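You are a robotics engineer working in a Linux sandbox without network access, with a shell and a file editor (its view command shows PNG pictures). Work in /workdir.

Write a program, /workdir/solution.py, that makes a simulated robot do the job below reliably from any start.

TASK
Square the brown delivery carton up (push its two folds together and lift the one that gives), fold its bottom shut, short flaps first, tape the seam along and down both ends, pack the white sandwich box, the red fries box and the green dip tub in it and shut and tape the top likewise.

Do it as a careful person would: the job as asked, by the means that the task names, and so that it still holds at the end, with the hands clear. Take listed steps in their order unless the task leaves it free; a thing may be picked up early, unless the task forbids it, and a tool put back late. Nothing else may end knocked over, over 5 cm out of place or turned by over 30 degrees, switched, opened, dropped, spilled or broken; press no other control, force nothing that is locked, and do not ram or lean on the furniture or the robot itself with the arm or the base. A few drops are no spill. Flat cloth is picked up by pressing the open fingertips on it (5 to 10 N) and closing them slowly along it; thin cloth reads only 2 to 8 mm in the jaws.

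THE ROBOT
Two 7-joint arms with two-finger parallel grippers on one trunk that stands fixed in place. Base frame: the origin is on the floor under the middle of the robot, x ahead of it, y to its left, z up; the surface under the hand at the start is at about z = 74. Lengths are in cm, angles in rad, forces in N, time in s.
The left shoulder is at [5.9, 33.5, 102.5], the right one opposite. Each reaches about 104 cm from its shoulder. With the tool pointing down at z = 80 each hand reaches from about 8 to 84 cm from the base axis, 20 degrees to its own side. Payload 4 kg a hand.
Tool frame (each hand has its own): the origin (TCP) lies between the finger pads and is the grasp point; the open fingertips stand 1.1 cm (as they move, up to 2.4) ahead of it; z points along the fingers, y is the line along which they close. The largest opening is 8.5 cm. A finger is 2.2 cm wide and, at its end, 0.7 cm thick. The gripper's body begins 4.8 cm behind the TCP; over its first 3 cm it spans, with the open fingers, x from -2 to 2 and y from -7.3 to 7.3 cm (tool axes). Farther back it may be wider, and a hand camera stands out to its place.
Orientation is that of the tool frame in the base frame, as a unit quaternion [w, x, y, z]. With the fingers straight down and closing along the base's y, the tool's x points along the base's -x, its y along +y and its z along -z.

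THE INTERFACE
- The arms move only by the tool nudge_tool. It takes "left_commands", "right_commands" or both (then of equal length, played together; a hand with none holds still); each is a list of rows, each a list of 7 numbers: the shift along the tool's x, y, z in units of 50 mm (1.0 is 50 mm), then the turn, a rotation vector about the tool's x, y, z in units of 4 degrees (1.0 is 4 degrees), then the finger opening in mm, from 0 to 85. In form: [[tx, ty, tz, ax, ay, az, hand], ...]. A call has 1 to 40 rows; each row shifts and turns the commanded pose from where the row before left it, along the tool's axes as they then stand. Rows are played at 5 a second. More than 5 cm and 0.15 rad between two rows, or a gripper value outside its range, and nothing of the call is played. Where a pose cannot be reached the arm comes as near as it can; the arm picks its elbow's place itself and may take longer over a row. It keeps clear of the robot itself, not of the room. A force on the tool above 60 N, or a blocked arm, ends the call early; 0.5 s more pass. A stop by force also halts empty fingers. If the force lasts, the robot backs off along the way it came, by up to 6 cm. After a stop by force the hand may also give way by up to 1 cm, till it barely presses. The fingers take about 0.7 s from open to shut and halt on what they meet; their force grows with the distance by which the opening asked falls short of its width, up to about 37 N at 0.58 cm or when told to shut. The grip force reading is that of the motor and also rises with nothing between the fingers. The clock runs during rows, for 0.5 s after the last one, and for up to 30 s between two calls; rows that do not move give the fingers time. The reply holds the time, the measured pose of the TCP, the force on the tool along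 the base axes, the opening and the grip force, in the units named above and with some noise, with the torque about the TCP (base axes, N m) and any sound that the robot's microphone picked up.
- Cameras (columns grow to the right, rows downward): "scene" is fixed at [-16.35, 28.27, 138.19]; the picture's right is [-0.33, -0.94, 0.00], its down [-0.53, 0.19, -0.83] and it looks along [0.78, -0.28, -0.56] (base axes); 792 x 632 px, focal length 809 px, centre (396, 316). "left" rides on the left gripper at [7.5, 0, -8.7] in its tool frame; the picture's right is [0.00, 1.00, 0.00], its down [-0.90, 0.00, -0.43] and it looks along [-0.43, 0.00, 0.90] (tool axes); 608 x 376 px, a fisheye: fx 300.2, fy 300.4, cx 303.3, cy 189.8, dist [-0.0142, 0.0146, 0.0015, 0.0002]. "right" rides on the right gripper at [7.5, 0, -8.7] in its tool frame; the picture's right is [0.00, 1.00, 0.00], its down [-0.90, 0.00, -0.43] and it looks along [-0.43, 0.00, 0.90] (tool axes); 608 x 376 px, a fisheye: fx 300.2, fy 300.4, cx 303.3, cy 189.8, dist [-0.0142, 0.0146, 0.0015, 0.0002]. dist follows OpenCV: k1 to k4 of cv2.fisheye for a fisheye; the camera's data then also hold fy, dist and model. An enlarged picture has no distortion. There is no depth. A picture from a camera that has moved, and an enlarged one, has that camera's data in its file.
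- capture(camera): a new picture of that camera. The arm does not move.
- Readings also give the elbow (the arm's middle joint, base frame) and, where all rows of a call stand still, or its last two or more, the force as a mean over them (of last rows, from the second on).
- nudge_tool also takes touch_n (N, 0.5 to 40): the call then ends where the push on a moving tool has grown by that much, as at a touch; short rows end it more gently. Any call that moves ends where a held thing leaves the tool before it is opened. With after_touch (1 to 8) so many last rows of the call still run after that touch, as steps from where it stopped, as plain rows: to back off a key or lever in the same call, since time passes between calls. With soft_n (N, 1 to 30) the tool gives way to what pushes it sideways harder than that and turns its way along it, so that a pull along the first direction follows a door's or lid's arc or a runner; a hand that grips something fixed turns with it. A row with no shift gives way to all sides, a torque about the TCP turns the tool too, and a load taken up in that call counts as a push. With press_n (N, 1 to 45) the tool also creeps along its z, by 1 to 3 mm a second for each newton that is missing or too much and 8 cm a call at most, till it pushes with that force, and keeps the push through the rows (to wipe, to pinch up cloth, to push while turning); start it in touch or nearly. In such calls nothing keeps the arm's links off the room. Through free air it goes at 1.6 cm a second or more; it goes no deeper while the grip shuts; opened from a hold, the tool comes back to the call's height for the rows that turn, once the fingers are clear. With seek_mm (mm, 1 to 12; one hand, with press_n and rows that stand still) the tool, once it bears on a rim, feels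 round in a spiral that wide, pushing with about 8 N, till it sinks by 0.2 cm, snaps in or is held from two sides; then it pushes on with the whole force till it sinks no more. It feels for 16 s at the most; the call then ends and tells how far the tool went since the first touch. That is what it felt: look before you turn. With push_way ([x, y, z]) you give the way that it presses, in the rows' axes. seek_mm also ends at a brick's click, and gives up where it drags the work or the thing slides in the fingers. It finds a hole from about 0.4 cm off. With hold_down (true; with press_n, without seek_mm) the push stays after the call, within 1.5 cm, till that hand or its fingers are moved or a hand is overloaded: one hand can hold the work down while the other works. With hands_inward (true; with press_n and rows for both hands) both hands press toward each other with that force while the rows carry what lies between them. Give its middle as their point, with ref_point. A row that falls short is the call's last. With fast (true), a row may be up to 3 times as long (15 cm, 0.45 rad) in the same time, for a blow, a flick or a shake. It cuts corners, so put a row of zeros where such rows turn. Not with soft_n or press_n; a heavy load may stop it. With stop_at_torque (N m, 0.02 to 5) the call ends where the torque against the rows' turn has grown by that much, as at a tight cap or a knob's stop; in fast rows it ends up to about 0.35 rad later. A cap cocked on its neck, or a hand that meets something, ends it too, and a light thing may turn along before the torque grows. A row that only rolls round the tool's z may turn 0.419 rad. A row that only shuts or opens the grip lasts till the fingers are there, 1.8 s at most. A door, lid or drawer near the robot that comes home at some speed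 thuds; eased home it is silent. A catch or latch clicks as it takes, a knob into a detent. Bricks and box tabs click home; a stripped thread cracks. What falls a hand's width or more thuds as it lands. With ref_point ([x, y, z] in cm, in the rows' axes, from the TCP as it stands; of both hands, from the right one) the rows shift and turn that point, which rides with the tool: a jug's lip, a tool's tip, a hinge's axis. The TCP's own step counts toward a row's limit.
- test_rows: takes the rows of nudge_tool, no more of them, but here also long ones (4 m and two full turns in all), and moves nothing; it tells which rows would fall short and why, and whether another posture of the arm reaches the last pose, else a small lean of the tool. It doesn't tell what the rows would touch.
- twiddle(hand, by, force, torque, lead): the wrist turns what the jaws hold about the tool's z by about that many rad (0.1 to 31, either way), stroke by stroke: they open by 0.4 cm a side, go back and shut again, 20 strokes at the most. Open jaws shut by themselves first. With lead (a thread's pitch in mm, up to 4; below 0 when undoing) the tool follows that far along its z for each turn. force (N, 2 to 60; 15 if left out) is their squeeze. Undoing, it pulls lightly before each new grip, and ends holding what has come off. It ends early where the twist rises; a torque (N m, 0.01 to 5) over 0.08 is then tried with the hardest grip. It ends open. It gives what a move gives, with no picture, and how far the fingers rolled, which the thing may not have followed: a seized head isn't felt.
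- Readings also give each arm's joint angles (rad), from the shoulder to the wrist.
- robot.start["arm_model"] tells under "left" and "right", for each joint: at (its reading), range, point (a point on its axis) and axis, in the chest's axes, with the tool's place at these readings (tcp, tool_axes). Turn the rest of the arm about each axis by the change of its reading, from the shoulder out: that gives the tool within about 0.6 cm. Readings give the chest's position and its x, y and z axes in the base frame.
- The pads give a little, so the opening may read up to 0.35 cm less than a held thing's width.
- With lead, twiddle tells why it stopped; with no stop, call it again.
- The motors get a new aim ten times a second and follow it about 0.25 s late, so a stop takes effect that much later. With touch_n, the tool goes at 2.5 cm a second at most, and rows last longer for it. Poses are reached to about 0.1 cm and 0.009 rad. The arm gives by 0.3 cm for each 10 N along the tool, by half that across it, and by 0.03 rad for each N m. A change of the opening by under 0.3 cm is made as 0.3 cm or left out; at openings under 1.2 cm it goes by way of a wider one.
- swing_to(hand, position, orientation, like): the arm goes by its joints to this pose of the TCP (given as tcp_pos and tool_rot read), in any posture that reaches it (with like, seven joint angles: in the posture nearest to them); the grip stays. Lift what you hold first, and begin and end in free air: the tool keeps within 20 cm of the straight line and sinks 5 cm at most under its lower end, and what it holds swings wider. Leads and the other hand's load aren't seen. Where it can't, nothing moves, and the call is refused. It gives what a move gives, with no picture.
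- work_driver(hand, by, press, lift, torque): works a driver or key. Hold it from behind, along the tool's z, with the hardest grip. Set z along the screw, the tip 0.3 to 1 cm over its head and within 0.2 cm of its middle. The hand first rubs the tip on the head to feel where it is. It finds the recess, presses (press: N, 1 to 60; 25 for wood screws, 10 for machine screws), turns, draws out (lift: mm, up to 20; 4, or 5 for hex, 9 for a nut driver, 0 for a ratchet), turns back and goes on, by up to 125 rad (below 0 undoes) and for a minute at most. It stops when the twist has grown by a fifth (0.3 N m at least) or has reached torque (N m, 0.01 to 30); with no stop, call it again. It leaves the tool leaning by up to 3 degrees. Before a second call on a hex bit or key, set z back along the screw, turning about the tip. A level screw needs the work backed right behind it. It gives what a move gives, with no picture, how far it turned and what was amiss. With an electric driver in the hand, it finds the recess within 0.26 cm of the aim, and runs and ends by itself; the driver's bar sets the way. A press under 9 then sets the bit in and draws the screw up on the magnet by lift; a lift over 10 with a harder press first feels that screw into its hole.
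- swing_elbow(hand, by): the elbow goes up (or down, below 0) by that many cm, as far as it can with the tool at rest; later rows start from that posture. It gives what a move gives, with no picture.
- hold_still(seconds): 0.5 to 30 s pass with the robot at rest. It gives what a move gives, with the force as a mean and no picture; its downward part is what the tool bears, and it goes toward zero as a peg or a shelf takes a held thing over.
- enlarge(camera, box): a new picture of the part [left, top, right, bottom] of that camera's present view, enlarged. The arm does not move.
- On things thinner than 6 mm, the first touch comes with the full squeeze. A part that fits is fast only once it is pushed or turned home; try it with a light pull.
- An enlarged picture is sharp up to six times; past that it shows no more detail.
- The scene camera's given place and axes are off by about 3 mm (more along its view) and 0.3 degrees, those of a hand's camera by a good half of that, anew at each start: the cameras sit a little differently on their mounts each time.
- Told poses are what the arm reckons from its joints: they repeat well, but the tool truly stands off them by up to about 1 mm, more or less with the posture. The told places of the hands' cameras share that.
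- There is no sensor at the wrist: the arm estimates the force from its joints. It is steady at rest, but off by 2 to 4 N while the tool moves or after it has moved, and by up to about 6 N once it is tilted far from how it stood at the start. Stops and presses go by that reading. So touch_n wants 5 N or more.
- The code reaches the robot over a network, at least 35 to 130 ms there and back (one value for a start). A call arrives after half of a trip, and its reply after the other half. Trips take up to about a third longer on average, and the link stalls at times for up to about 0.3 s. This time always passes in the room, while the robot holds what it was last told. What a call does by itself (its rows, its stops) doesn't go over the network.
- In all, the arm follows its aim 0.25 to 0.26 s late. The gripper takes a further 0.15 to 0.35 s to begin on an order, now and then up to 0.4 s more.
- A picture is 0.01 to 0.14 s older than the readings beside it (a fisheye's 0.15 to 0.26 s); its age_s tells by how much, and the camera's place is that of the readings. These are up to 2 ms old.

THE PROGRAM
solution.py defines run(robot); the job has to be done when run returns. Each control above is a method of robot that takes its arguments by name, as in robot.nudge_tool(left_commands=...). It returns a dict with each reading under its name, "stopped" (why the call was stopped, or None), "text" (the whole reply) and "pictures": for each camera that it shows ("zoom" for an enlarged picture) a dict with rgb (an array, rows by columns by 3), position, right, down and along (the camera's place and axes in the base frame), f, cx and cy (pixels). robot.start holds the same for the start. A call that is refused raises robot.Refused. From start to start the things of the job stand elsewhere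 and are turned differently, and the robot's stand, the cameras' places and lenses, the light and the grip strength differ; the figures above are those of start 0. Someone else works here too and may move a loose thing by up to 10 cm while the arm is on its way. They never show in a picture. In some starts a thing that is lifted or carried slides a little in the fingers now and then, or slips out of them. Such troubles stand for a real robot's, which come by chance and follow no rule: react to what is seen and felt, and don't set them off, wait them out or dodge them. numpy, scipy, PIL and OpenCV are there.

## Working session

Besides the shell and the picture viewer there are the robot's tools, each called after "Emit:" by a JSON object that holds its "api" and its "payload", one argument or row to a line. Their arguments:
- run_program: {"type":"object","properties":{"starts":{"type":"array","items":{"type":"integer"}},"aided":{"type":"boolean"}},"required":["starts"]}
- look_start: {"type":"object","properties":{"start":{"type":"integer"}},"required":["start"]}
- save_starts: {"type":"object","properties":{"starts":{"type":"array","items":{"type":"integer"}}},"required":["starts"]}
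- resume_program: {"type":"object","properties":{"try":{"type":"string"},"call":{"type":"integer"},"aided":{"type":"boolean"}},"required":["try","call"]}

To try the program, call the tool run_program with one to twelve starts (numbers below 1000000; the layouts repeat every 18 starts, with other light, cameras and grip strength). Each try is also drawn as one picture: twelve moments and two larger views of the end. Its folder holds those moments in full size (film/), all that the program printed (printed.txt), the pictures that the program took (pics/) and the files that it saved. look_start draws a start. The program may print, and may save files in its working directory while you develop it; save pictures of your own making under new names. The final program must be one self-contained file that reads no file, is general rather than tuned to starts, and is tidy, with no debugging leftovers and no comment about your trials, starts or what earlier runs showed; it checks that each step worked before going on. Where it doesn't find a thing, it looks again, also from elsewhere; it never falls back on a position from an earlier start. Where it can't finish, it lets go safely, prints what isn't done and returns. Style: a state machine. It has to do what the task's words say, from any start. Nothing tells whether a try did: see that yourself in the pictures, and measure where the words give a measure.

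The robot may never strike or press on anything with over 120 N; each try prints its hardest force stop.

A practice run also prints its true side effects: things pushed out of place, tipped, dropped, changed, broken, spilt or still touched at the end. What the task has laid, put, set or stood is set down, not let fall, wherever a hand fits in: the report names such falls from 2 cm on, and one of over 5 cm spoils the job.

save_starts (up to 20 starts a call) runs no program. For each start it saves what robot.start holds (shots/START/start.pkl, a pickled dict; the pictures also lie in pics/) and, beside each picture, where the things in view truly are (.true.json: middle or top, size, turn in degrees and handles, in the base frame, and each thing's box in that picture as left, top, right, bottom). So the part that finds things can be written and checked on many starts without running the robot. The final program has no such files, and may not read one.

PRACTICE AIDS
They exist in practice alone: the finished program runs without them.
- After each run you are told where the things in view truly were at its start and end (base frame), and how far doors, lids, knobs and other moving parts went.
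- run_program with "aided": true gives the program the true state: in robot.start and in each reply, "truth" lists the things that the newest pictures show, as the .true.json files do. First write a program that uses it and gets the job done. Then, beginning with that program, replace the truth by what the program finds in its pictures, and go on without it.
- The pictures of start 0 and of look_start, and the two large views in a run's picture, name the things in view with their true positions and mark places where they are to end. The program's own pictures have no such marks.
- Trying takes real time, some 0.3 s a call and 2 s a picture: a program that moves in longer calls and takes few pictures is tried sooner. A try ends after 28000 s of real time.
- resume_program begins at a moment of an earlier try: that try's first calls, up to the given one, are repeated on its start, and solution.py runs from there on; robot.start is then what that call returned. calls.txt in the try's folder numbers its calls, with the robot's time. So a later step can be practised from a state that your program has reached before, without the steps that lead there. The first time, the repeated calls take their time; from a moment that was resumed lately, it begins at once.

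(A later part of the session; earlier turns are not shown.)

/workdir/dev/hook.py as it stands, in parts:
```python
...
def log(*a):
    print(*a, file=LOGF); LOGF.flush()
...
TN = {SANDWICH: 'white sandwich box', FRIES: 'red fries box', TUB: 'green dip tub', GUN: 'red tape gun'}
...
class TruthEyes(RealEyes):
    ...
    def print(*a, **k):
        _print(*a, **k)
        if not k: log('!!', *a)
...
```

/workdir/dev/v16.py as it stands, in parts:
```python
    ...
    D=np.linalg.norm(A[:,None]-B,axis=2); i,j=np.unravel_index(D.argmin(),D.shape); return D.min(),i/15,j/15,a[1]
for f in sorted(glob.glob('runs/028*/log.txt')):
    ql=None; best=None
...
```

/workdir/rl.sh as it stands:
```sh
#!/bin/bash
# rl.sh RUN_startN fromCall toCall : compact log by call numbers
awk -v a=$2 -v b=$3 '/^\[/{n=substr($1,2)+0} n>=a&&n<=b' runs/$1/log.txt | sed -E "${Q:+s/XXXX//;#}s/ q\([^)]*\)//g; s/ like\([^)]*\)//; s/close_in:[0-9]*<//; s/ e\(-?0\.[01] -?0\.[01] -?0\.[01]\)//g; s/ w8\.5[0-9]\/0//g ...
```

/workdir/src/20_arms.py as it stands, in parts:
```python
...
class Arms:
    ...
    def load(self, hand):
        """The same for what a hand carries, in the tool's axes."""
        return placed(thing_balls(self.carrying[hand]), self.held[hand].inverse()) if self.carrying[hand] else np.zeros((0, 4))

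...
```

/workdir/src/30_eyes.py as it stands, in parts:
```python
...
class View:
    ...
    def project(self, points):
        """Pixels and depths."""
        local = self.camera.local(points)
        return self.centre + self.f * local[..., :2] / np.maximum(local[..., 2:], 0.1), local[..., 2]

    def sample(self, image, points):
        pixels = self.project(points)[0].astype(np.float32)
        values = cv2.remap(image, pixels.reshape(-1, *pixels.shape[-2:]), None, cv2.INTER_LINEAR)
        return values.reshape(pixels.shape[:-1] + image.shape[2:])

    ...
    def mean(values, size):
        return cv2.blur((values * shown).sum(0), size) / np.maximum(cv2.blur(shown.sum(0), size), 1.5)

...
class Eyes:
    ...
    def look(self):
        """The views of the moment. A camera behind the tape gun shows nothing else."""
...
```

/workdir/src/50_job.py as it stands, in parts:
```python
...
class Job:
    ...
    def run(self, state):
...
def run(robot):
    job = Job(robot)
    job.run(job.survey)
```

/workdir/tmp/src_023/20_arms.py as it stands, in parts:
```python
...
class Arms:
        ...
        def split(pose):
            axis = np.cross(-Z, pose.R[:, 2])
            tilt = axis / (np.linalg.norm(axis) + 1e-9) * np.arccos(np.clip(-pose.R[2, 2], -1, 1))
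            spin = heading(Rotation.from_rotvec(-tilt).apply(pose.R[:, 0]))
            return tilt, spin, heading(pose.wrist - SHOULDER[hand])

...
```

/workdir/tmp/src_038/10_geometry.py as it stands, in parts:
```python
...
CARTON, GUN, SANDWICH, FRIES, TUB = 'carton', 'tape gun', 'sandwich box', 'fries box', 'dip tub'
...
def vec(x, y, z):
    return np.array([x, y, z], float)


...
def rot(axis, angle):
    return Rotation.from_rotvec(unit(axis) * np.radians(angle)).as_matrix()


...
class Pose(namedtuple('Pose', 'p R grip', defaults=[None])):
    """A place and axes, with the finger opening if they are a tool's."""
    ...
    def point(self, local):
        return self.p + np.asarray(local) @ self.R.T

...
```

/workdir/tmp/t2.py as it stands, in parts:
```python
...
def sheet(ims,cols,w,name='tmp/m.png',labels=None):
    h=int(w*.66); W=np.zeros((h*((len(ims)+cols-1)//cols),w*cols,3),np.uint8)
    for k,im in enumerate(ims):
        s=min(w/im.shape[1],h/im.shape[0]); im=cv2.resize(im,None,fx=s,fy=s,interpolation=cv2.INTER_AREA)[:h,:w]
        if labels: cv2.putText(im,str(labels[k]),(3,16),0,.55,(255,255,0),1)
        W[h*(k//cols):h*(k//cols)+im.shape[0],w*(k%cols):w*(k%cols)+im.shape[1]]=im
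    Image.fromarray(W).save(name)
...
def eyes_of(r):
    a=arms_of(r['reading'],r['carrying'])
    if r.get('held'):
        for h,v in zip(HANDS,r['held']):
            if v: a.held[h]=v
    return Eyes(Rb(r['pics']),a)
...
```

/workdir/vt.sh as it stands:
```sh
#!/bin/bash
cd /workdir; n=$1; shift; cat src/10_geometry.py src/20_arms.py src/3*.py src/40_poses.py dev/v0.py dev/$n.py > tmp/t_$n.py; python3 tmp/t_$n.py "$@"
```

```bash
cd /workdir && Q=1 W=230 ./rl.sh 039_start255 366 432 | grep -v -E "inside|^   see food (dip|sand)" | sed -E 's/ like\([^)]*\)//; s/ e\([^)]*\)//; s/ F\(-?[0-3] -?[0-3] -?[0-3]\)//' | head -70
```

```text
[366] 786s close_in:145<pick:637 |r p(-23.5 -0.2 11.1) w7.83/0 q(0.6 0.8 -0.1 1.3 0.1 1.0 -0.2)
   see food fries box (56.3 4.1) 21 err(-0.1 -0.5) 0.9 (0.80 0.93 15019.00) 1.8s
[370] 791s close_in:145<pick:637 |r p(-22.8 0.7 11.2) w7.83/0 q(0.6 0.8 -0.0 1.2 0.1 1.0 -0.3)
   see food fries box (56.2 4.2) 20 err(-0.1 -0.4) 0.5 (0.80 0.93 14290.00) 1.7s
[374] 797s pick:641<put_in:571 |r p(-22.9 0.7 8.3) w7.83/0 q(0.6 0.9 -0.0 1.3 0.1 0.9 -0.3)
[375] 800s lower:437<pick:642 |r p(-23.0 0.7 3.2) w7.83/0 q(0.6 0.9 -0.0 1.3 0.1 0.8 -0.3)
[376] 802s pick:643<put_in:571 |r p(-23.0 0.7 3.2) w4.93/0 q(0.6 0.9 -0.0 1.3 0.1 0.8 -0.3)
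[377] 804s pick:643<put_in:571 |r p(-23.0 0.7 3.2) w4.44/0 q(0.6 0.9 -0.0 1.3 0.1 0.8 -0.3)
[378] 805s pick:643<put_in:571 |r p(-23.0 0.7 3.2) w4.05/4 q(0.6 0.9 -0.0 1.3 0.1 0.8 -0.3)
   MOVED fries box (56.1 4.7 77.2) -> (56.3 4.3 76.7) yaw -158.0 tilt 90
[379] 807s pick:643<put_in:571 |r p(-23.0 0.7 3.2) w4.00/24 q(0.6 0.9 -0.0 1.3 0.1 0.8 -0.3)
[380] 808s pick:647<put_in:571 |r p(-23.0 0.7 5.2) w4.00/24 q(0.6 0.9 -0.0 1.3 0.1 0.9 -0.3) => lw=90 d(-0.5 2.5) -3 t89 in(1.5 -0.0 0.6)
[381] 811s rise:126<pick:648 |r p(-23.0 0.7 25.1) w3.92/26 q(0.6 0.7 -0.0 1.0 0.1 1.4 -0.3) => lw=90 d(-0.5 2.5) -3 t89 in(-1.3 -0.1 7.7)
   SLIDE fries box (1.5 -0.0 0.6) -> (-1.3 -0.1 7.7)
[382] 814s close_in:145<find_carton:202 |r p(4.2 -1.3 25.0) w3.92/26 q(0.1 0.8 -0.1 0.9 0.0 1.4 0.3) => lw=90 ltf=3 d(18.4 3.3) 10 t89 in(-1.4 -0.0 7.7)
   MOVED sandwich box (69.2 -8.6 81.8) -> (78.3 -24.1 81.8) yaw 41.0 tilt 63
   see carton  (79.2 -30.5) -50 err(0.5 0.2) -0.7 (0.89 0.99 96494.00) 2.2s
[386] 820s close_in:145<find_carton:202 |r p(-1.7 -7.6 24.9) w3.92/26 q(-0.1 0.9 -0.1 0.6 0.0 1.5 0.7) => lw=90 ltf=4 d(12.3 -1.5) 20 t89 in(-1.5 -0.1 7.7)
   MOVED sandwich box (78.3 -24.1 81.8) -> (83.6 -35.2 81.8) yaw 59.0 tilt 63
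   see carton  (86.3 -41.0) -31 err(0.4 0.0) -1.3 (0.90 0.98 83747.60) 4.5s
[390] 828s close_in:145<find_carton:202 |r p(-12.9 -8.3 25.0) F(-4 -0 -0) w3.92/26 q(-0.2 0.9 -0.2 0.6 0.1 1.6 1.1) => lw=90 ltf=4 d(0.7 -0.1) 3 t89 in(-1.5 -0.1 7.7)
   MOVED sandwich box (83.6 -35.2 81.8) -> (84.3 -36.0 81.8) yaw 62.0 tilt 63
   see carton  (87.2 -41.5) -28 err(0.3 0.1) -0.2 (0.90 1.00 74434.00) 0.9s
[394] 831s put_in:574<put_in:943 |r p(-10.6 -6.3 25.0) w3.92/25 q(-0.2 1.2 -0.1 0.0 -0.0 1.9 1.2) ['right hand out of reach, approached as far as the arm can: row 4 (row 4: joint 4 at its end (1 is at t
   MOVED sandwich box (84.3 -36.0 81.8) -> (87.9 -36.7 81.8) yaw 64.0 tilt 63
!! put_in: the right arm does not get there
>> pack at call 394
[395] 834s set_down:654<put_back:665 |r p(-23.9 4.2 23.9) w3.56/0 q(0.0 0.8 -0.1 0.9 -0.0 1.4 0.7) STOP stopped in row 7 (right hand): the held thing left the tool; the commanded pose is now the measur
   SLIDE fries box (-1.3 -0.1 7.7) -> (0.4 3.0 18.6)
!! pack: the fries box slipped out of the fingers
[396] 834s rise:126<back_off:139 |r p(-23.9 4.2 24.6) w3.56/0 q(0.0 0.8 -0.1 0.9 -0.0 1.4 0.7) => lw=90 d(3.4 1.2) 3 t89
   MOVED fries box (71.9 -27.2 79.5) -> (71.8 -26.3 79.2) yaw 154.0 tilt 90
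>> locate_food at call 396
   see food fries box None WRONG Pose(p=array([ 71.8, -26.3,  74. ]), R=array([[ 0.9 ,  0.44,  0.  ],
       [-0.44,  0.9 ,  0.  ],
       [ 0.  ,  0.  ,  1.  ]]), grip=None) (0.62 0.97 4192.00) 1.7s
[400] 840s look_around:157<locate_food:590 |r p(-35.8 -1.1 36.0) w8.47/0 q(0.3 0.1 0.1 1.7 0.1 0.8 -0.3)
   see food fries box None WRONG Pose(p=array([ 71.8, -26.3,  74. ]), R=array([[ 0.9 ,  0.44,  0.  ],
       [-0.44,  0.9 ,  0.  ],
       [ 0.  ,  0.  ,  1.  ]]), grip=None) (0.62 0.93 2737.40) 1.4s
[404] 845s look_around:157<locate_food:590 |r p(-36.6 8.8 36.0) w8.47/0 q(0.4 0.2 0.0 1.5 0.2 0.9 -0.5)
   see food fries box None WRONG Pose(p=array([ 71.8, -26.3,  74. ]), R=array([[ 0.9 ,  0.44,  0.  ],
       [-0.44,  0.9 ,  0.  ],
       [ 0.  ,  0.  ,  1.  ]]), grip=None) (0.64 0.95 2736.80) 1.3s
[408] 850s look_around:157<locate_food:590 |r p(-27.9 -7.2 36.0) w8.47/0 q(0.0 0.2 0.1 1.6 -0.1 0.8 0.1)
   see food fries box None WRONG Pose(p=array([ 71.8, -26.3,  74. ]), R=array([[ 0.9 ,  0.44,  0.  ],
       [-0.44,  0.9 ,  0.  ],
       [ 0.  ,  0.  ,  1.  ]]), grip=None) (0.60 0.94 2649.40) 1.3s
[412] 855s look_around:157<locate_food:590 |r p(-18.6 14.0 36.0) w8.47/0 q(0.3 0.7 0.1 0.9 0.0 1.1 -0.2)
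   see food fries box (71.2 -25.4) 73 err(-0.9 0.6) -81.1 (0.65 0.99 2960.40) 1.4s
LIES fries box (71.8 -26.3 79.2) tilt 90 z [74.0, 84.5] local(-20.7 6.1) 2 edge 12 fresh True err (-0.6 0.9) -81 
>> pack at call 415
[416] 859s close_in:145<carry:338 swing_to |l p(-76.1 66.7 41.4) w5.08/0 q(-1.5 0.2 -1.0 1.6 -0.2 1.0 0.3)
[417] 861s close_in:145<carry:338 swing_to |l p(-48.5 69.4 56.1) w5.08/0 q(-0.9 0.5 -0.8 1.3 -0.7 0.4 -0.0) STOP stopped (left hand): the arm was blocked; the command
!! pack: the left arm does not get there
>> locate_food at call 417
   see food fries box (71.2 -25.4) 73 err(0.9 -0.6) -81.1 (0.65 0.99 2970.00) 1.1s
LIES fries box (71.8 -26.3 79.2) tilt 90 z [74.0, 84.5] local(-20.7 6.1) 2 edge 12 fresh True err (-0.6 0.9) -81 
>> pack at call 420
[421] 864s close_in:145<carry:338 swing_to |l p(-53.8 82.6 57.8) w5.08/0 q(-1.0 0.5 -0.8 1.2 -0.8 0.3 -0.1) ['the left wrist leant on something, up to 7 N']
[422] 868s close_in:145<carry:338 swing_to |l p(-28.6 72.5 47.1) w5.08/0 q(-0.3 0.8 -0.6 1.0 -1.4 -0.3 -0.4)
[423] 870s close_in:145<carry:338 swing_to |l p(-20.1 35.6 19.1) w5.08/0 q(0.4 1.1 -0.5 0.7 -1.9 -0.9 -0.7)
[424] 873s close_in:145<carry:338 swing_to |l p(-26.9 3.6 12.2) w5.08/0 q(0.8 1.2 -0.5 0.7 -2.0 -1.0 -0.8)
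[425] 874s close_in:145<carry:338 |l p(-26.9 3.6 12.2) w6.01/0 q(0.8 1.2 -0.5 0.7 -2.0 -1.0 -0.8)
[426] 877s close_in:145<carry:338 swing_to |r p(-6.1 -21.1 41.5) w8.47/0 q(-0.3 0.6 0.1 0.8 -0.1 1.2 -0.2)
[427] 882s close_in:145<carry:338 swing_to |r p(-11.4 -31.9 21.9) w8.47/0 q(-0.8 1.1 0.4 0.7 -1.1 1.8 0.1)
[428] 884s close_in:145<carry:338 swing_to |r p(-20.2 -3.4 12.4) w8.47/0 q(-0.3 1.3 0.4 0.6 -1.2 1.9 0.2) => lw=90 d(3.3 1.9) 0 t89
   MOVED sandwich box (87.9 -36.7 81.8) -> (88.4 -35.9 81.8) yaw 62.0 tilt 63
   MOVED tape gun (90.5 -39.3 76.9) -> (105.9 -49.1 76.9) yaw 35.0 tilt 0
[429] 886s close_in:145<carry:338 |r p(-20.2 -3.4 12.5) q(-0.3 1.3 0.4 0.6 -1.2 1.9 0.2) => lw=90 d(3.4 2.0) 1 t89
```

```bash
cd /workdir && grep -H "SLIDE" runs/0{28,29,35,39}_*/log.txt | sed -E 's/runs\///; s/\/log.txt: +SLIDE//; s/_start/_/' | grep -v gun | head -50; echo; grep -c "SLIDE tape gun" runs/0{29,35,39}_*/log.txt | sed -E 's/runs\///; s/\/log.txt//; s/_start/_/' | tr '\n' ' '
```

```text
028_14 fries box (-0.7 0.1 1.0) -> (-2.6 0.6 8.9)
028_16 sandwich box (0.8 0.0 1.5) -> (-2.0 -1.5 27.3)
028_16 dip tub (-0.8 0.1 0.8) -> (-1.2 0.1 -0.1)
029_10 sandwich box (-0.4 -0.0 1.4) -> (-2.8 0.4 13.4)
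029_10 dip tub (-0.8 -0.0 0.9) -> (-25.1 -0.7 14.0)
029_13 sandwich box (1.4 -0.1 1.5) -> (0.4 -0.0 12.3)
029_13 fries box (1.1 -0.1 1.4) -> (-0.7 -1.0 27.8)
029_16 fries box (0.8 0.1 1.3) -> (0.4 0.2 3.9)
029_16 fries box (0.4 0.2 3.9) -> (0.8 0.1 3.7)
029_3 fries box (0.1 3.0 3.4) -> (-0.8 2.8 23.3)
029_3 fries box (-0.8 2.8 23.3) -> (-7.3 -48.2 21.2)
029_3 fries box (-7.3 -48.2 21.2) -> (-6.2 -47.8 7.6)
029_3 fries box (-6.2 -47.8 7.6) -> (-5.6 -47.8 1.1)
029_3 fries box (-5.6 -47.8 1.1) -> (-5.6 -43.2 0.6)
035_211 fries box (1.3 -0.1 1.3) -> (-0.0 -0.1 5.6)
035_211 fries box (-0.0 -0.1 5.6) -> (0.6 -0.0 5.2)
035_211 fries box (0.6 -0.0 5.2) -> (2.0 -0.0 4.2)
035_214 dip tub (-0.7 -0.0 0.9) -> (-1.4 0.0 1.8)
039_252 dip tub (-0.6 0.0 1.1) -> (-1.9 -0.3 2.8)
039_255 fries box (1.5 -0.0 0.6) -> (-1.3 -0.1 7.7)
039_255 fries box (-1.3 -0.1 7.7) -> (0.4 3.0 18.6)
039_257 dip tub (-0.6 0.1 1.0) -> (-10.0 6.1 16.4)
039_257 dip tub (-0.9 -0.0 0.8) -> (-0.3 -0.1 0.5)
039_257 dip tub (-0.3 -0.1 0.5) -> (0.0 -0.1 0.2)
039_257 dip tub (-0.9 -0.0 0.8) -> (-0.4 -0.1 0.4)
039_257 dip tub (-0.4 -0.1 0.4) -> (-0.2 -0.2 0.0)
039_257 dip tub (-0.2 -0.2 0.0) -> (-11.6 2.9 14.4)
039_257 dip tub (-0.9 -0.1 0.7) -> (-0.5 -0.1 0.5)
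039_257 dip tub (-1.1 -0.0 0.7) -> (-0.7 -0.1 0.6)
039_259 fries box (-0.3 0.0 1.5) -> (-1.1 0.5 5.4)
039_259 fries box (-1.1 0.5 5.4) -> (-2.0 0.3 9.9)
039_265 sandwich box (3.7 -0.3 2.8) -> (3.5 -0.2 3.1)
039_265 fries box (3.2 -0.6 3.8) -> (2.9 -0.4 4.0)
039_266 sandwich box (2.4 0.1 1.9) -> (-1.2 0.1 9.4)
039_266 fries box (-0.3 0.1 1.2) -> (-0.1 0.0 0.3)

029_0:0 029_1:0 029_10:3 029_11:0 029_13:1 029_16:1 029_17:2 029_3:0 029_4:0 029_5:0 029_6:0 029_7:0 035_201:0 035_202:3 035_203:0 035_204:1 035_205:0 035_208:0 035_209:1 035_211:3 035_213:0 035_214:0 035_215:0 035_216:1 039_250:0 039_252:0 039_253:0 039_254:0 039_255:0 039_257:1 039_259:0 039_261:0 039_263:1 039_264:1 039_265:0 039_266:0 
```

```bash
cd /workdir && for c in 266:285:312 261:284:330 250:247:300; do IFS=: read s a b <<< $c; echo == $s; W=170 ./rl.sh 039_start$s $a $b | grep -E "see food sand|^\[|^>>" | sed -E 's/ e\([^)]*\)//; s/ F\(-?[0-3] -?[0-3] -?[0-3]\)//; s/WRONG.*//; s/ w[0-9.]*\/[0-9]*//; s/ box//' | head -24; done; cat dev/v0.py | head -40
```

```text
== 266
[286] 616s stand_by:198<pick:636 |r p(18.0 -4.9 22.6)
[287] 622s pick:637 |l p(-19.5 7.0 11.3)
   see food sandwich (82.1 13.1) 67 err(31.4 2.2) 37.5 (0.99 1.00 178.20) 1.3s
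[291] 625s pick:637 swing_to |l p(-29.6 23.6 19.7)
[292] 628s pick:637 swing_to |l p(-42.7 43.9 21.1)
[293] 630s pick:637 swing_to |l p(-29.1 35.2 10.8)
[294] 632s pick:637 |l p(-29.0 35.2 10.8)
   see food sandwich None 
[298] 645s look_around:157<close_in:149 |l p(-29.4 21.4 36.0)
   see food sandwich None 
[302] 656s look_around:157<close_in:149 |l p(-35.9 28.9 36.0)
   see food sandwich None 
[306] 668s look_around:157<close_in:149 |l p(-20.4 20.7 36.0)
   see food sandwich None 
[310] 678s look_around:157<close_in:149 |l p(-33.7 34.0 36.1)
   see food sandwich None 
== 261
[285] 651s pick:641<put_in:944 |r p(-23.3 3.9 8.6)
[286] 654s lower:437<pick:642 |r p(-23.1 4.0 3.5)
[287] 656s pick:643<put_in:944 |r p(-23.1 4.0 3.5)
[288] 657s pick:647<put_in:944 |r p(-23.2 4.0 5.5) F(0 -1 -4)  d(0.6 0.0) 0 in(1.6 0.0 1.5)
[289] 659s rise:126<pick:648 |r p(-23.3 3.9 25.4) F(1 -1 -4)  d(0.6 0.0) 0 in(1.6 0.0 1.4)
[290] 661s put_in:950 |r p(-12.2 0.9 29.3) ['thud']  d(0.6 -0.0) 0
[291] 663s put_in:952 |r p(-12.2 0.9 29.3)
>> locate_food at call 291
   see food sandwich (56.0 -7.6) 22 err(-0.3 0.4) 1.5 (0.05 0.99 459.00) 7.4s
>> pack at call 294
>> slide_food at call 294
[295] 688s stand_by:198<slide:184 |r p(18.0 -5.1 22.7)
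[296] 690s slide:185<slide_food:616 swing_to |l p(-85.4 14.8 35.9)
[297] 695s slide:185<slide_food:616 swing_to |l p(-39.2 29.2 18.2)
[298] 698s slide:185<slide_food:616 swing_to |l p(-16.1 0.5 11.8)
[299] 701s slide:185<slide_food:616 |l p(-16.1 0.5 11.8)
[300] 705s slide:186<slide_food:616 |l p(-16.0 0.5 6.9) STOP stopped in row 19 (left hand): the force on the tool changed by as much as was aske
[301] 709s slide:189<slide_food:616 |l p(-17.6 6.2 9.7)
[302] 711s rise:126<slide:190 |l p(-17.6 6.3 18.0)
>> locate_food at call 302
   see food sandwich None 
[306] 722s look_around:157<locate_food:590 |l p(-23.1 -5.3 36.0)
   see food sandwich None 
[310] 734s look_around:157<locate_food:590 |l p(-29.6 1.9 36.0)
== 250
[248] 555s stand_by:198<pick:636 |r p(18.0 -5.0 22.7)
[249] 561s pick:637 |l p(-20.8 -1.3 11.5)
   see food sandwich (49.5 -6.5) 26 err(0.1 -0.6) -2.2 (0.04 0.99 127.00) 7.7s
[253] 572s pick:637 swing_to |l p(-27.8 17.8 39.8)
[254] 576s pick:637 swing_to |l p(-11.4 17.0 65.5) F(-7 2 -1)
[255] 580s pick:637 swing_to |l p(-26.8 22.5 45.7)
[256] 583s pick:637 swing_to |l p(-18.4 -10.4 11.6)  d(1.8 -1.4) 2
[257] 585s pick:637 |l p(-18.4 -10.5 11.5)
   see food sandwich (49.7 -6.7) 29 err(0.1 -0.8) 0.8 (0.00 1.00 0.00) 7.4s
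[261] 597s pick:641<pass_on:608 |l p(-18.2 -10.4 8.5)
[262] 600s lower:437<pick:642 |l p(-17.9 -10.5 3.5)
[263] 602s pick:643<pass_on:608 |l p(-17.8 -10.5 3.9) F(-0 -0 5)
[264] 603s pick:647<pass_on:608 |l p(-18.0 -10.5 5.5)  d(1.8 -1.4) 2 in(4.3 -0.0 1.8)
[265] 604s rise:126<pick:648 |l p(-18.0 -10.4 11.6)  d(1.8 -1.4) 2 in(4.3 -0.1 1.9)
[266] 608s set_down:654<pass_on:610 |l p(-23.5 4.5 10.5)
[267] 609s set_down:655<pass_on:610 |l p(-23.4 4.5 6.5)
[268] 612s set_down:656<pass_on:610 |l p(-23.5 4.5 3.8) F(-1 -1 5)
[269] 614s release:669<set_down:657 |l p(-23.5 4.5 3.8)  d(1.8 -1.4) 2
[270] 616s set_down:659<pass_on:610 |l p(-23.9 4.5 10.5)
>> pack at call 270
>> put_in at call 270
[271] 620s stand_by:196<pick:636 swing_to |l p(-31.6 31.9 51.1) F(-4 3 0)
[272] 625s stand_by:196<pick:636 swing_to |l p(-70.3 12.1 36.0)
[273] 626s stand_by:196<pick:636 |l p(-70.2 12.1 36.0)
import pickle,json,time,sys,glob
from PIL import Image
np.set_printoptions(precision=2,suppress=True,linewidth=200)
L=json.load(open('dev/layouts.json'))
TN = {SANDWICH: 'white sandwich box', FRIES: 'red fries box', TUB: 'green dip tub', GUN: 'red tape gun', CARTON:'brown delivery carton'}
class R: pass
ST0=pickle.load(open("shots/0/start.pkl","rb"))
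def arms_of(reading,carrying=None):
    r=R(); r.start={**ST0,**reading}; a=Arms(r,None)
    if carrying:
        a.carrying=carrying
        for h,t in carrying.items():
            if t: a.held[h]=gun_grip() if t==GUN else food_grip(t,36 if t==TUB else 5)
    return a
def overlay(v,colour,items=(),raw=False):
    im=v.rgb.copy()
    if not raw:
        m=v.maps[colour]; im[m>.5]=(im[m>.5]*.5+np.array([255,0,255])*.5).astype(np.uint8); z=np.abs(m)<.01; im[z]=(im[z]*.6+np.array([0,0,255])*.4).astype(np.uint8)
    for model,pose,col in items:
        for solids in model.values():
            cv2.drawContours(im,cv2.findContours(v.outline(solids,pose),cv2.RETR_LIST,cv2.CHAIN_APPROX_NONE)[0],-1,col,1)
    return im
def sheet(ims,cols,w,name='tmp/m.png',labels=None):
    h=int(w*.66); W=np.zeros((h*((len(ims)+cols-1)//cols),w*cols,3),np.uint8)
    for k,im in enumerate(ims):
        s=min(w/im.shape[1],h/im.shape[0]); im=cv2.resize(im,None,fx=s,fy=s,interpolation=cv2.INTER_AREA)[:h,:w]
        if labels: cv2.putText(im,str(labels[k]),(3,16),0,.55,(255,255,0),1)
        W[h*(k//cols):h*(k//cols)+im.shape[0],w*(k%cols):w*(k%cols)+im.shape[1]]=im
    Image.fromarray(W).save(name)
def start_views(s):
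    st=pickle.load(open(f'shots/{s}/start.pkl','rb')); a=arms_of(st)
    return [View(st['pictures'][c],a) for c in ('scene','left','right')]

def unplain(v):
    if isinstance(v,tuple) and v and isinstance(v[0],str) and v[0]=='Pose': return Pose(v[1],v[2])
    if isinstance(v,tuple) and v and isinstance(v[0],str) and v[0]=='Shape': return Shape(*v[1:])
    if isinstance(v,list): return [unplain(x) for x in v]
    return v
def load(f):
    r=pickle.load(open(f,'rb'))
```

```bash
cd /workdir && ls runs/039_start250 | grep -E "look_02[789]" | tr '\n' ' '; cat > dev/v44.py <<'P'
ims=[];lab=[]
for a in sys.argv[1:]:
    f,cams=a.split(':'); f=glob.glob(f'runs/*{f.split("/")[0]}/look_0{f.split("/")[1]}_*.pkl')[-1]; r=load(f); e=eyes_of(r); e.look()
    t=r['truth'][TN[r['name']]]
    for c in cams.split(','):
        v=e.views[{'s':'scene','l':'left','r':'right'}[c]]; px=v.project(np.array(t['centre']))[0].astype(int); im=v.rgb.copy(); cv2.circle(im,tuple(map(int,px)),4,(0,255,255),-1)
        ims.append(im); lab.append(a.split(':')[0]+' '+c)
sheet(ims,3,500,labels=lab)
P
./vt.sh v44 039_start266/290:s,l,r 039_start261/305:s,l,r 039_start250/277:s,l,r
```

```text
look_0277_food.pkl look_0281_food.pkl look_0285_food.pkl look_0289_food.pkl look_0293_food.pkl look_0297_food.pkl 
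```

View /workdir/tmp/m.png

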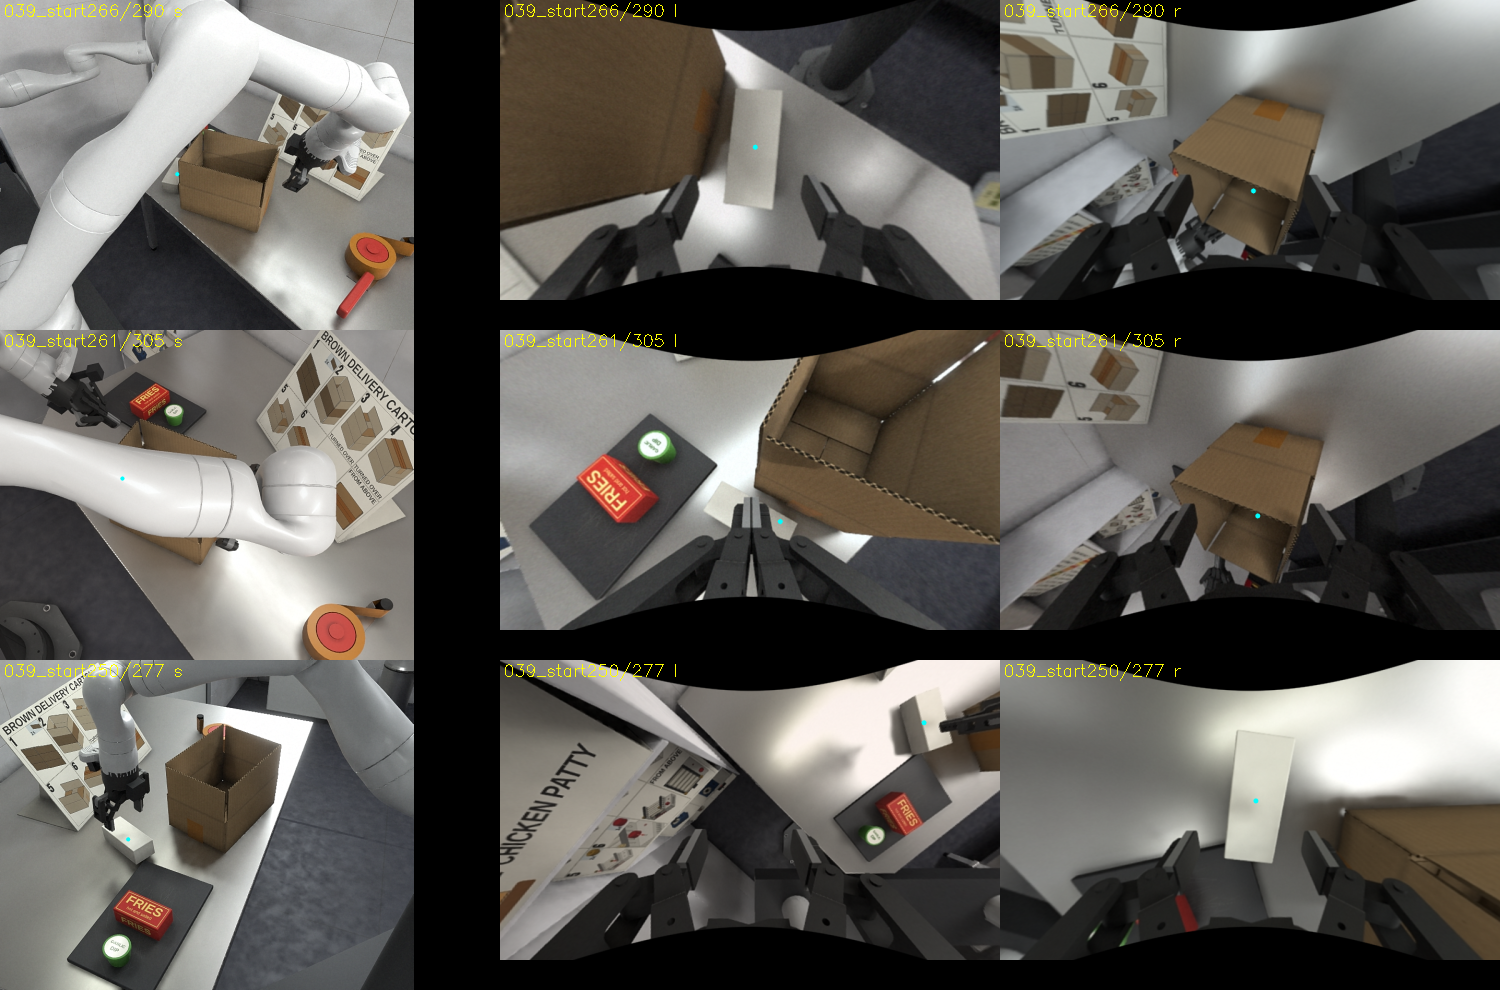

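```bash
cd /workdir && for c in 261:306:380 250:274:300; do IFS=: read s a b <<< $c; echo == $s; W=170 ./rl.sh 039_start$s $a $b | grep -E "see food sand|^\[|^>>" | grep -v swing_to | sed -E 's/ e\([^)]*\)//; s/ F\(-?[0-3] -?[0-3] -?[0-3]\)//; s/WRONG.*//; s/ w[0-9.]*\/[0-9]*//; s/ box//' | head -18; done; ./vt.sh v44 039_start261/309:s,l 039_start261/313:l 039_start261/322:s,l,r
```

```text
== 261
[306] 722s look_around:157<locate_food:590 |l p(-23.1 -5.3 36.0)
   see food sandwich None 
[310] 734s look_around:157<locate_food:590 |l p(-29.6 1.9 36.0)
   see food sandwich (60.0 -4.5) 19 err(4.6 2.0) -1.5 (0.01 1.00 19.00) 7.9s
>> pack at call 313
>> pass_on at call 313
[314] 746s stand_by:198<pick:636 |r p(18.0 -5.0 22.7)
[318] 759s pick:637 |l p(-18.2 11.3 11.3)
   see food sandwich None 
[325] 781s look_around:157<close_in:149 |l p(-22.7 -6.1 36.0)
   see food sandwich None 
[329] 791s look_around:157<close_in:149 |l p(-29.1 1.2 36.0)
   see food sandwich (60.0 -4.5) 19 err(4.6 2.0) -1.5 (0.00 0.98 4.00) 6.7s
[336] 811s pick:637 |l p(-18.2 11.3 11.3)
   see food sandwich None 
[343] 831s look_around:157<close_in:149 |l p(-22.6 -6.2 36.0)
   see food sandwich None 
[347] 841s look_around:157<close_in:149 |l p(-29.3 1.2 36.0)
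== 250
[274] 632s pick:637 |r p(-23.4 7.8 11.5)
   see food sandwich None 
[278] 643s look_around:157<close_in:149 |r p(-30.0 -3.4 36.0)
   see food sandwich (61.2 4.2) 24 err(0.3 -0.3) 4.0 (0.00 1.00 0.00) 7.6s
[282] 654s pick:637 |r p(-22.4 7.9 11.5)
   see food sandwich None 
[286] 666s look_around:157<close_in:149 |r p(-28.8 -3.4 35.9)
   see food sandwich (61.2 4.2) 24 err(0.3 -0.3) 4.0 (0.00 1.00 0.00) 6.4s
[290] 676s pick:637 |r p(-22.4 7.9 11.6)
   see food sandwich None 
[294] 688s look_around:157<close_in:149 |r p(-28.9 -3.2 36.0)
   see food sandwich (61.2 4.2) 24 err(0.3 -0.3) 4.0 (0.00 1.00 0.00) 6.0s
[298] 698s pick:637 |r p(-22.6 7.9 11.5)
   see food sandwich None Traceback (most recent call last):
  File "/workdir/tmp/t_v44.py", line 1323, in <module>
    f,cams=a.split(':'); f=glob.glob(f'runs/*{f.split("/")[0]}/look_0{f.split("/")[1]}_*.pkl')[-1]; r=load(f); e=eyes_of(r); e.look()
                           ~~~~~~~~~~~~~~~~~~~~~~~~~~~~~~~~~~~~~~~~~~~~~~~~~~~~~~~~~~~~~~~~~~~^^^^
IndexError: list index out of range
```

```bash
cd /workdir && ./vt.sh v44 039_start261/309:s,l 039_start261/313:l 039_start261/324:s,l,r
```

```text
Traceback (most recent call last):
  File "/workdir/tmp/t_v44.py", line 1323, in <module>
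    f,cams=a.split(':'); f=glob.glob(f'runs/*{f.split("/")[0]}/look_0{f.split("/")[1]}_*.pkl')[-1]; r=load(f); e=eyes_of(r); e.look()
                           ~~~~~~~~~~~~~~~~~~~~~~~~~~~~~~~~~~~~~~~~~~~~~~~~~~~~~~~~~~~~~~~~~~~^^^^
IndexError: list index out of range
```

View /workdir/tmp/m.png

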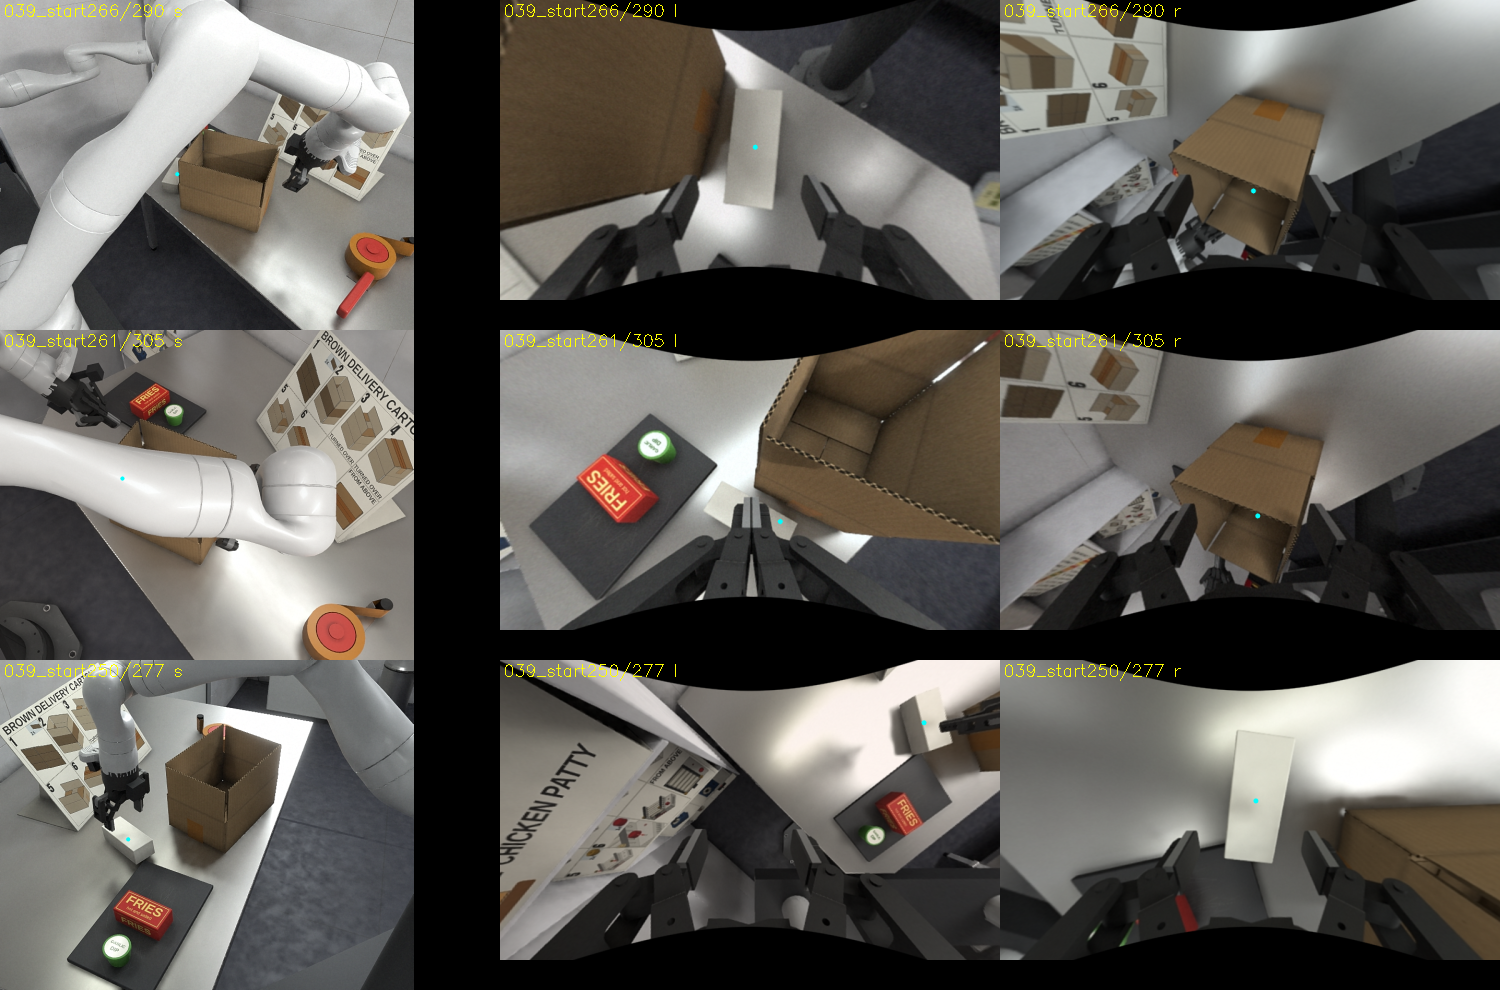

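```bash
cd /workdir && ls runs/039_start261 | grep -E "look_03[0-3]" | tr '\n' ' '; ./vt.sh v44 039_start261/309:s,l 039_start261/313:l 039_start261/321:s,l,r; sed -n 40,70p dev/v0.py
```

```text
look_0305_food.pkl look_0309_food.pkl look_0313_food.pkl look_0321_food.pkl look_0328_food.pkl look_0332_food.pkl look_0339_food.pkl     r=pickle.load(open(f,'rb'))
    for k in ('guess','shape','shapes','held'):
        if k in r: r[k]=unplain(r[k])
    for p in r['pics'].values(): p['rgb']=cv2.imdecode(p['png'],1)
    return r
class Rb:
    def __init__(s,pics): s.pics=pics
    def capture(s,camera): return {'pictures':s.pics}
def eyes_of(r):
    a=arms_of(r['reading'],r['carrying'])
    if r.get('held'):
        for h,v in zip(HANDS,r['held']):
            if v: a.held[h]=v
    return Eyes(Rb(r['pics']),a)
```

View /workdir/tmp/m.png

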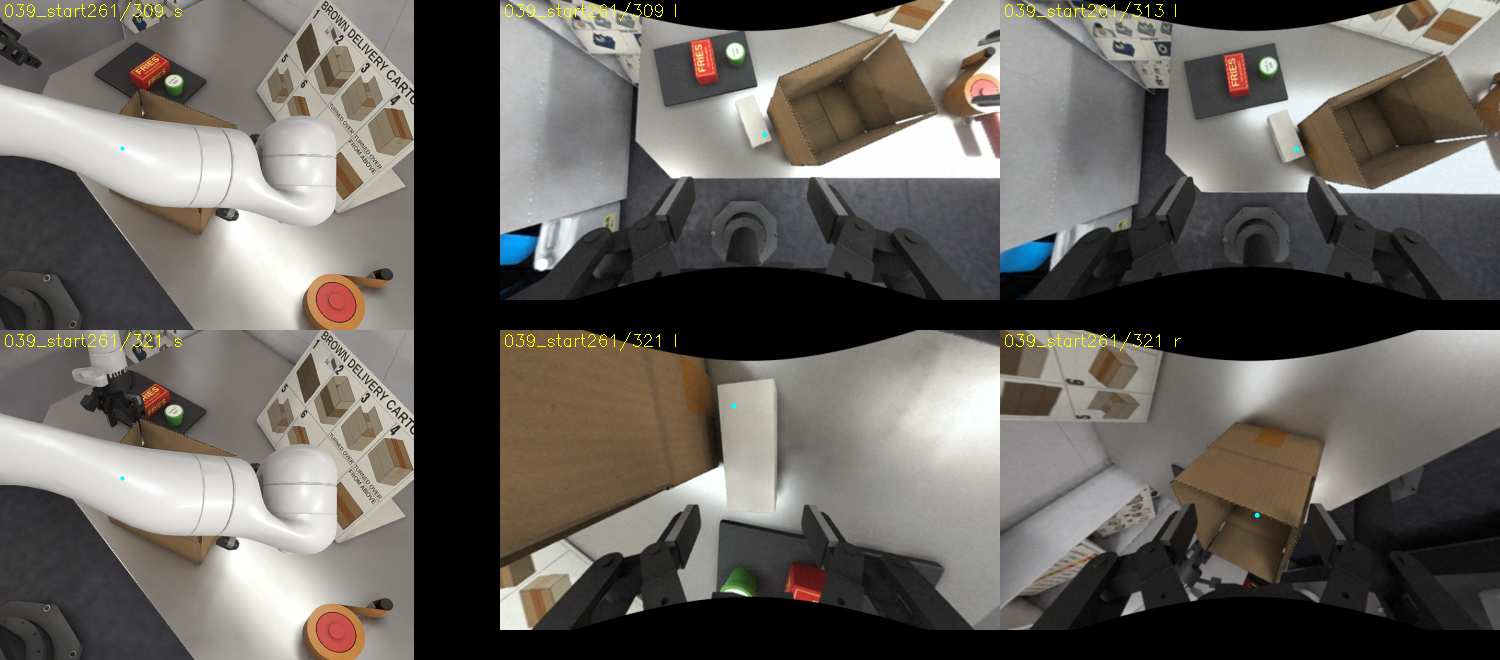

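```bash
cd /workdir && cat > dev/v45.py <<'P'
# dataset of tumbled-sandwich looks -> tmp/sand.pkl
out=[]
for f in sorted(glob.glob('runs/036_*/look_*_food.pkl')+glob.glob('runs/039_*/look_*_food.pkl')):
    r=pickle.load(open(f,'rb'))
    if r['name']!=SANDWICH: continue
    t=dict(r['truth'][TN[SANDWICH]]); n=int(f.split('_')[-2]); run=f.split('/')[1]
    if run=='039_start261' and 302<n<720: t.update(centre=[60.0,-4.5,76.1],yaw=19)
    if t['tilt']<45 or t['centre'][2]>79 or t['centre'][2]<70 or (run=='039_start261' and 360<n<720) or (run=='039_start250' and n>300): continue
    out.append((run[:3]+run[-3:]+f'_{n}',f,t))
pickle.dump(out,open('tmp/sand.pkl','wb')); print(len(out))
for lab,f,t in out[::2]:
    r=load(f); e=eyes_of(r); o=lab+f" t{t['tilt']}"
    top=Pose(vec(*t['centre'][:2],t['foot_top_z'][1]),rot(Z,t['yaw']))
    for v in e.look():
        im=np.log(cv2.GaussianBlur(v.rgb.astype(np.float32),(0,0),1.5)+8); C=im[...,1]-im[...,2]; Rr=im[...,0]-im[...,1]
        I=top.point(np.array([[vec(x,y,0) for x in np.linspace(-5,5,11)] for y in (-1.2,1.2)])); O=top.point(np.array([[vec(x,y,0) for x in np.linspace(-5,5,11)] for y in (-7,7)]))
        ok=(v.sample(v.maps['bare'],I)>.99); ok2=(v.sample(v.maps['bare'],O)>.99)
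        if ok.mean()>.7 and ok2.any(): o+=f" | Y {np.median(v.sample(C,I)[ok]):.3f}/{np.median(v.sample(C,O)[ok2]):.3f} L {np.median(v.sample(v.shade,I)[ok]):.2f}/{np.median(v.sample(v.shade,O)[ok2]):.2f}"
    print(o)
P
./vt.sh v45
```

```text
76
036219_45 t88 | Y 0.067/0.009 L 0.35/-0.97 | Y 0.023/0.021 L 0.28/0.22 | Y 0.002/0.028 L 0.36/0.14
036219_53 t88 | Y 0.069/0.012 L 0.12/-1.08 | Y 0.049/0.026 L 0.34/0.25 | Y 0.000/0.011 L 0.19/-0.95
036219_71 t82 | Y 0.067/0.026 L 0.26/-0.97 | Y 0.013/-0.019 L 0.20/-0.85
036220_44 t180 | Y 0.071/0.071 L 0.37/-0.22 | Y 0.005/-0.003 L 0.40/0.17 | Y 0.000/0.039 L 0.28/-0.18
036223_42 t90 | Y 0.034/0.008 L -0.05/-0.41 | Y 0.043/0.030 L 0.26/-0.25
036224_41 t90 | Y 0.028/0.106 L 0.20/-0.58 | Y 0.004/0.044 L 0.26/-1.16 | Y -0.013/0.015 L 0.31/-0.67
036224_49 t90 | Y 0.062/0.113 L 0.19/-0.54 | Y 0.014/0.050 L 0.28/-1.18 | Y -0.004/0.039 L 0.16/-1.05
036224_67 t90 | Y 0.048/0.093 L 0.19/-1.05 | Y 0.001/0.005 L 0.17/0.17 | Y -0.010/0.018 L 0.21/-0.05
036224_85 t77 | Y 0.034/0.089 L 0.25/-0.86 | Y 0.025/0.012 L 0.23/-0.75
036224_93 t77 | Y 0.090/0.112 L 0.15/-0.43 | Y 0.082/0.091 L 0.22/-0.87 | Y 0.014/0.021 L 0.16/-0.94
036228_88 t180 | Y 0.083/0.086 L 0.28/0.23 | Y 0.049/0.031 L 0.32/0.29 | Y -0.000/0.010 L 0.26/-0.11
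039250_247 t170 | Y 0.066/0.011 L 0.10/-0.99 | Y 0.087/0.074 L 0.12/-0.38 | Y 0.077/0.013 L 0.37/-0.57
039250_277 t175 | Y 0.055/0.056 L 0.43/-0.01 | Y 0.068/0.072 L 0.42/-0.47 | Y 0.071/0.051 L 0.23/-0.30
039250_285 t175 | Y 0.055/0.054 L 0.42/0.04 | Y 0.068/0.074 L 0.40/-0.45 | Y 0.072/0.049 L 0.29/-0.27
039250_293 t175 | Y 0.055/0.057 L 0.42/0.04 | Y 0.068/0.074 L 0.41/-0.46 | Y 0.072/0.052 L 0.30/-0.27
039252_270 t180 | Y 0.139/0.147 L -0.03/-0.25
039255_258 t180 | Y 0.057/0.027 L 0.07/-0.00 | Y 0.089/0.053 L 0.32/0.20
039261_247 t180 | Y 0.053/0.078 L 0.20/-0.29 | Y 0.047/0.035 L 0.34/0.01
039261_261 t180 | Y 0.013/0.013 L 0.13/0.13 | Y 0.060/0.034 L 0.37/-0.02
039261_305 t180 | Y 0.016/0.016 L 0.08/0.06 | Y 0.022/0.009 L -0.07/-0.90
039261_313 t180 | Y 0.015/0.015 L 0.09/0.07 | Y 0.060/0.026 L 0.24/0.06
039261_328 t180 | Y 0.015/0.015 L 0.09/0.08 | Y 0.060/0.021 L 0.27/0.02
039261_339 t180 | Y 0.016/0.016 L 0.08/0.08 | Y 0.066/0.037 L 0.14/-0.21
039261_350 t180 | Y 0.015/0.015 L 0.08/0.08 | Y 0.057/0.021 L 0.22/0.05
039261_758 t180
039263_354 t180
039263_362 t180
039264_263 t90 | Y 0.048/0.070 L 0.29/-0.13 | Y 0.023/0.027 L 0.30/-0.60 | Y -0.013/-0.040 L 0.30/-0.16
039266_281 t180 | Y 0.050/0.015 L 0.17/-0.82
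039266_290 t180 | Y 0.054/0.033 L 0.27/-0.02
039266_301 t180 | Y 0.034/0.021 L -1.20/-0.50
039266_309 t180 | Y 0.051/0.032 L 0.10/-0.28
039266_317 t180 | Y 0.052/0.039 L 0.11/-0.27
039266_326 t180 | Y 0.035/0.024 L -0.84/-0.30
039266_334 t180 | Y 0.051/0.031 L 0.11/-0.28
039266_342 t180 | Y 0.049/0.036 L 0.11/-0.28
039266_350 t180 | Y 0.010/0.019 L -1.19/-1.04
039266_358 t180 | Y 0.009/0.021 L -1.17/-1.23
```

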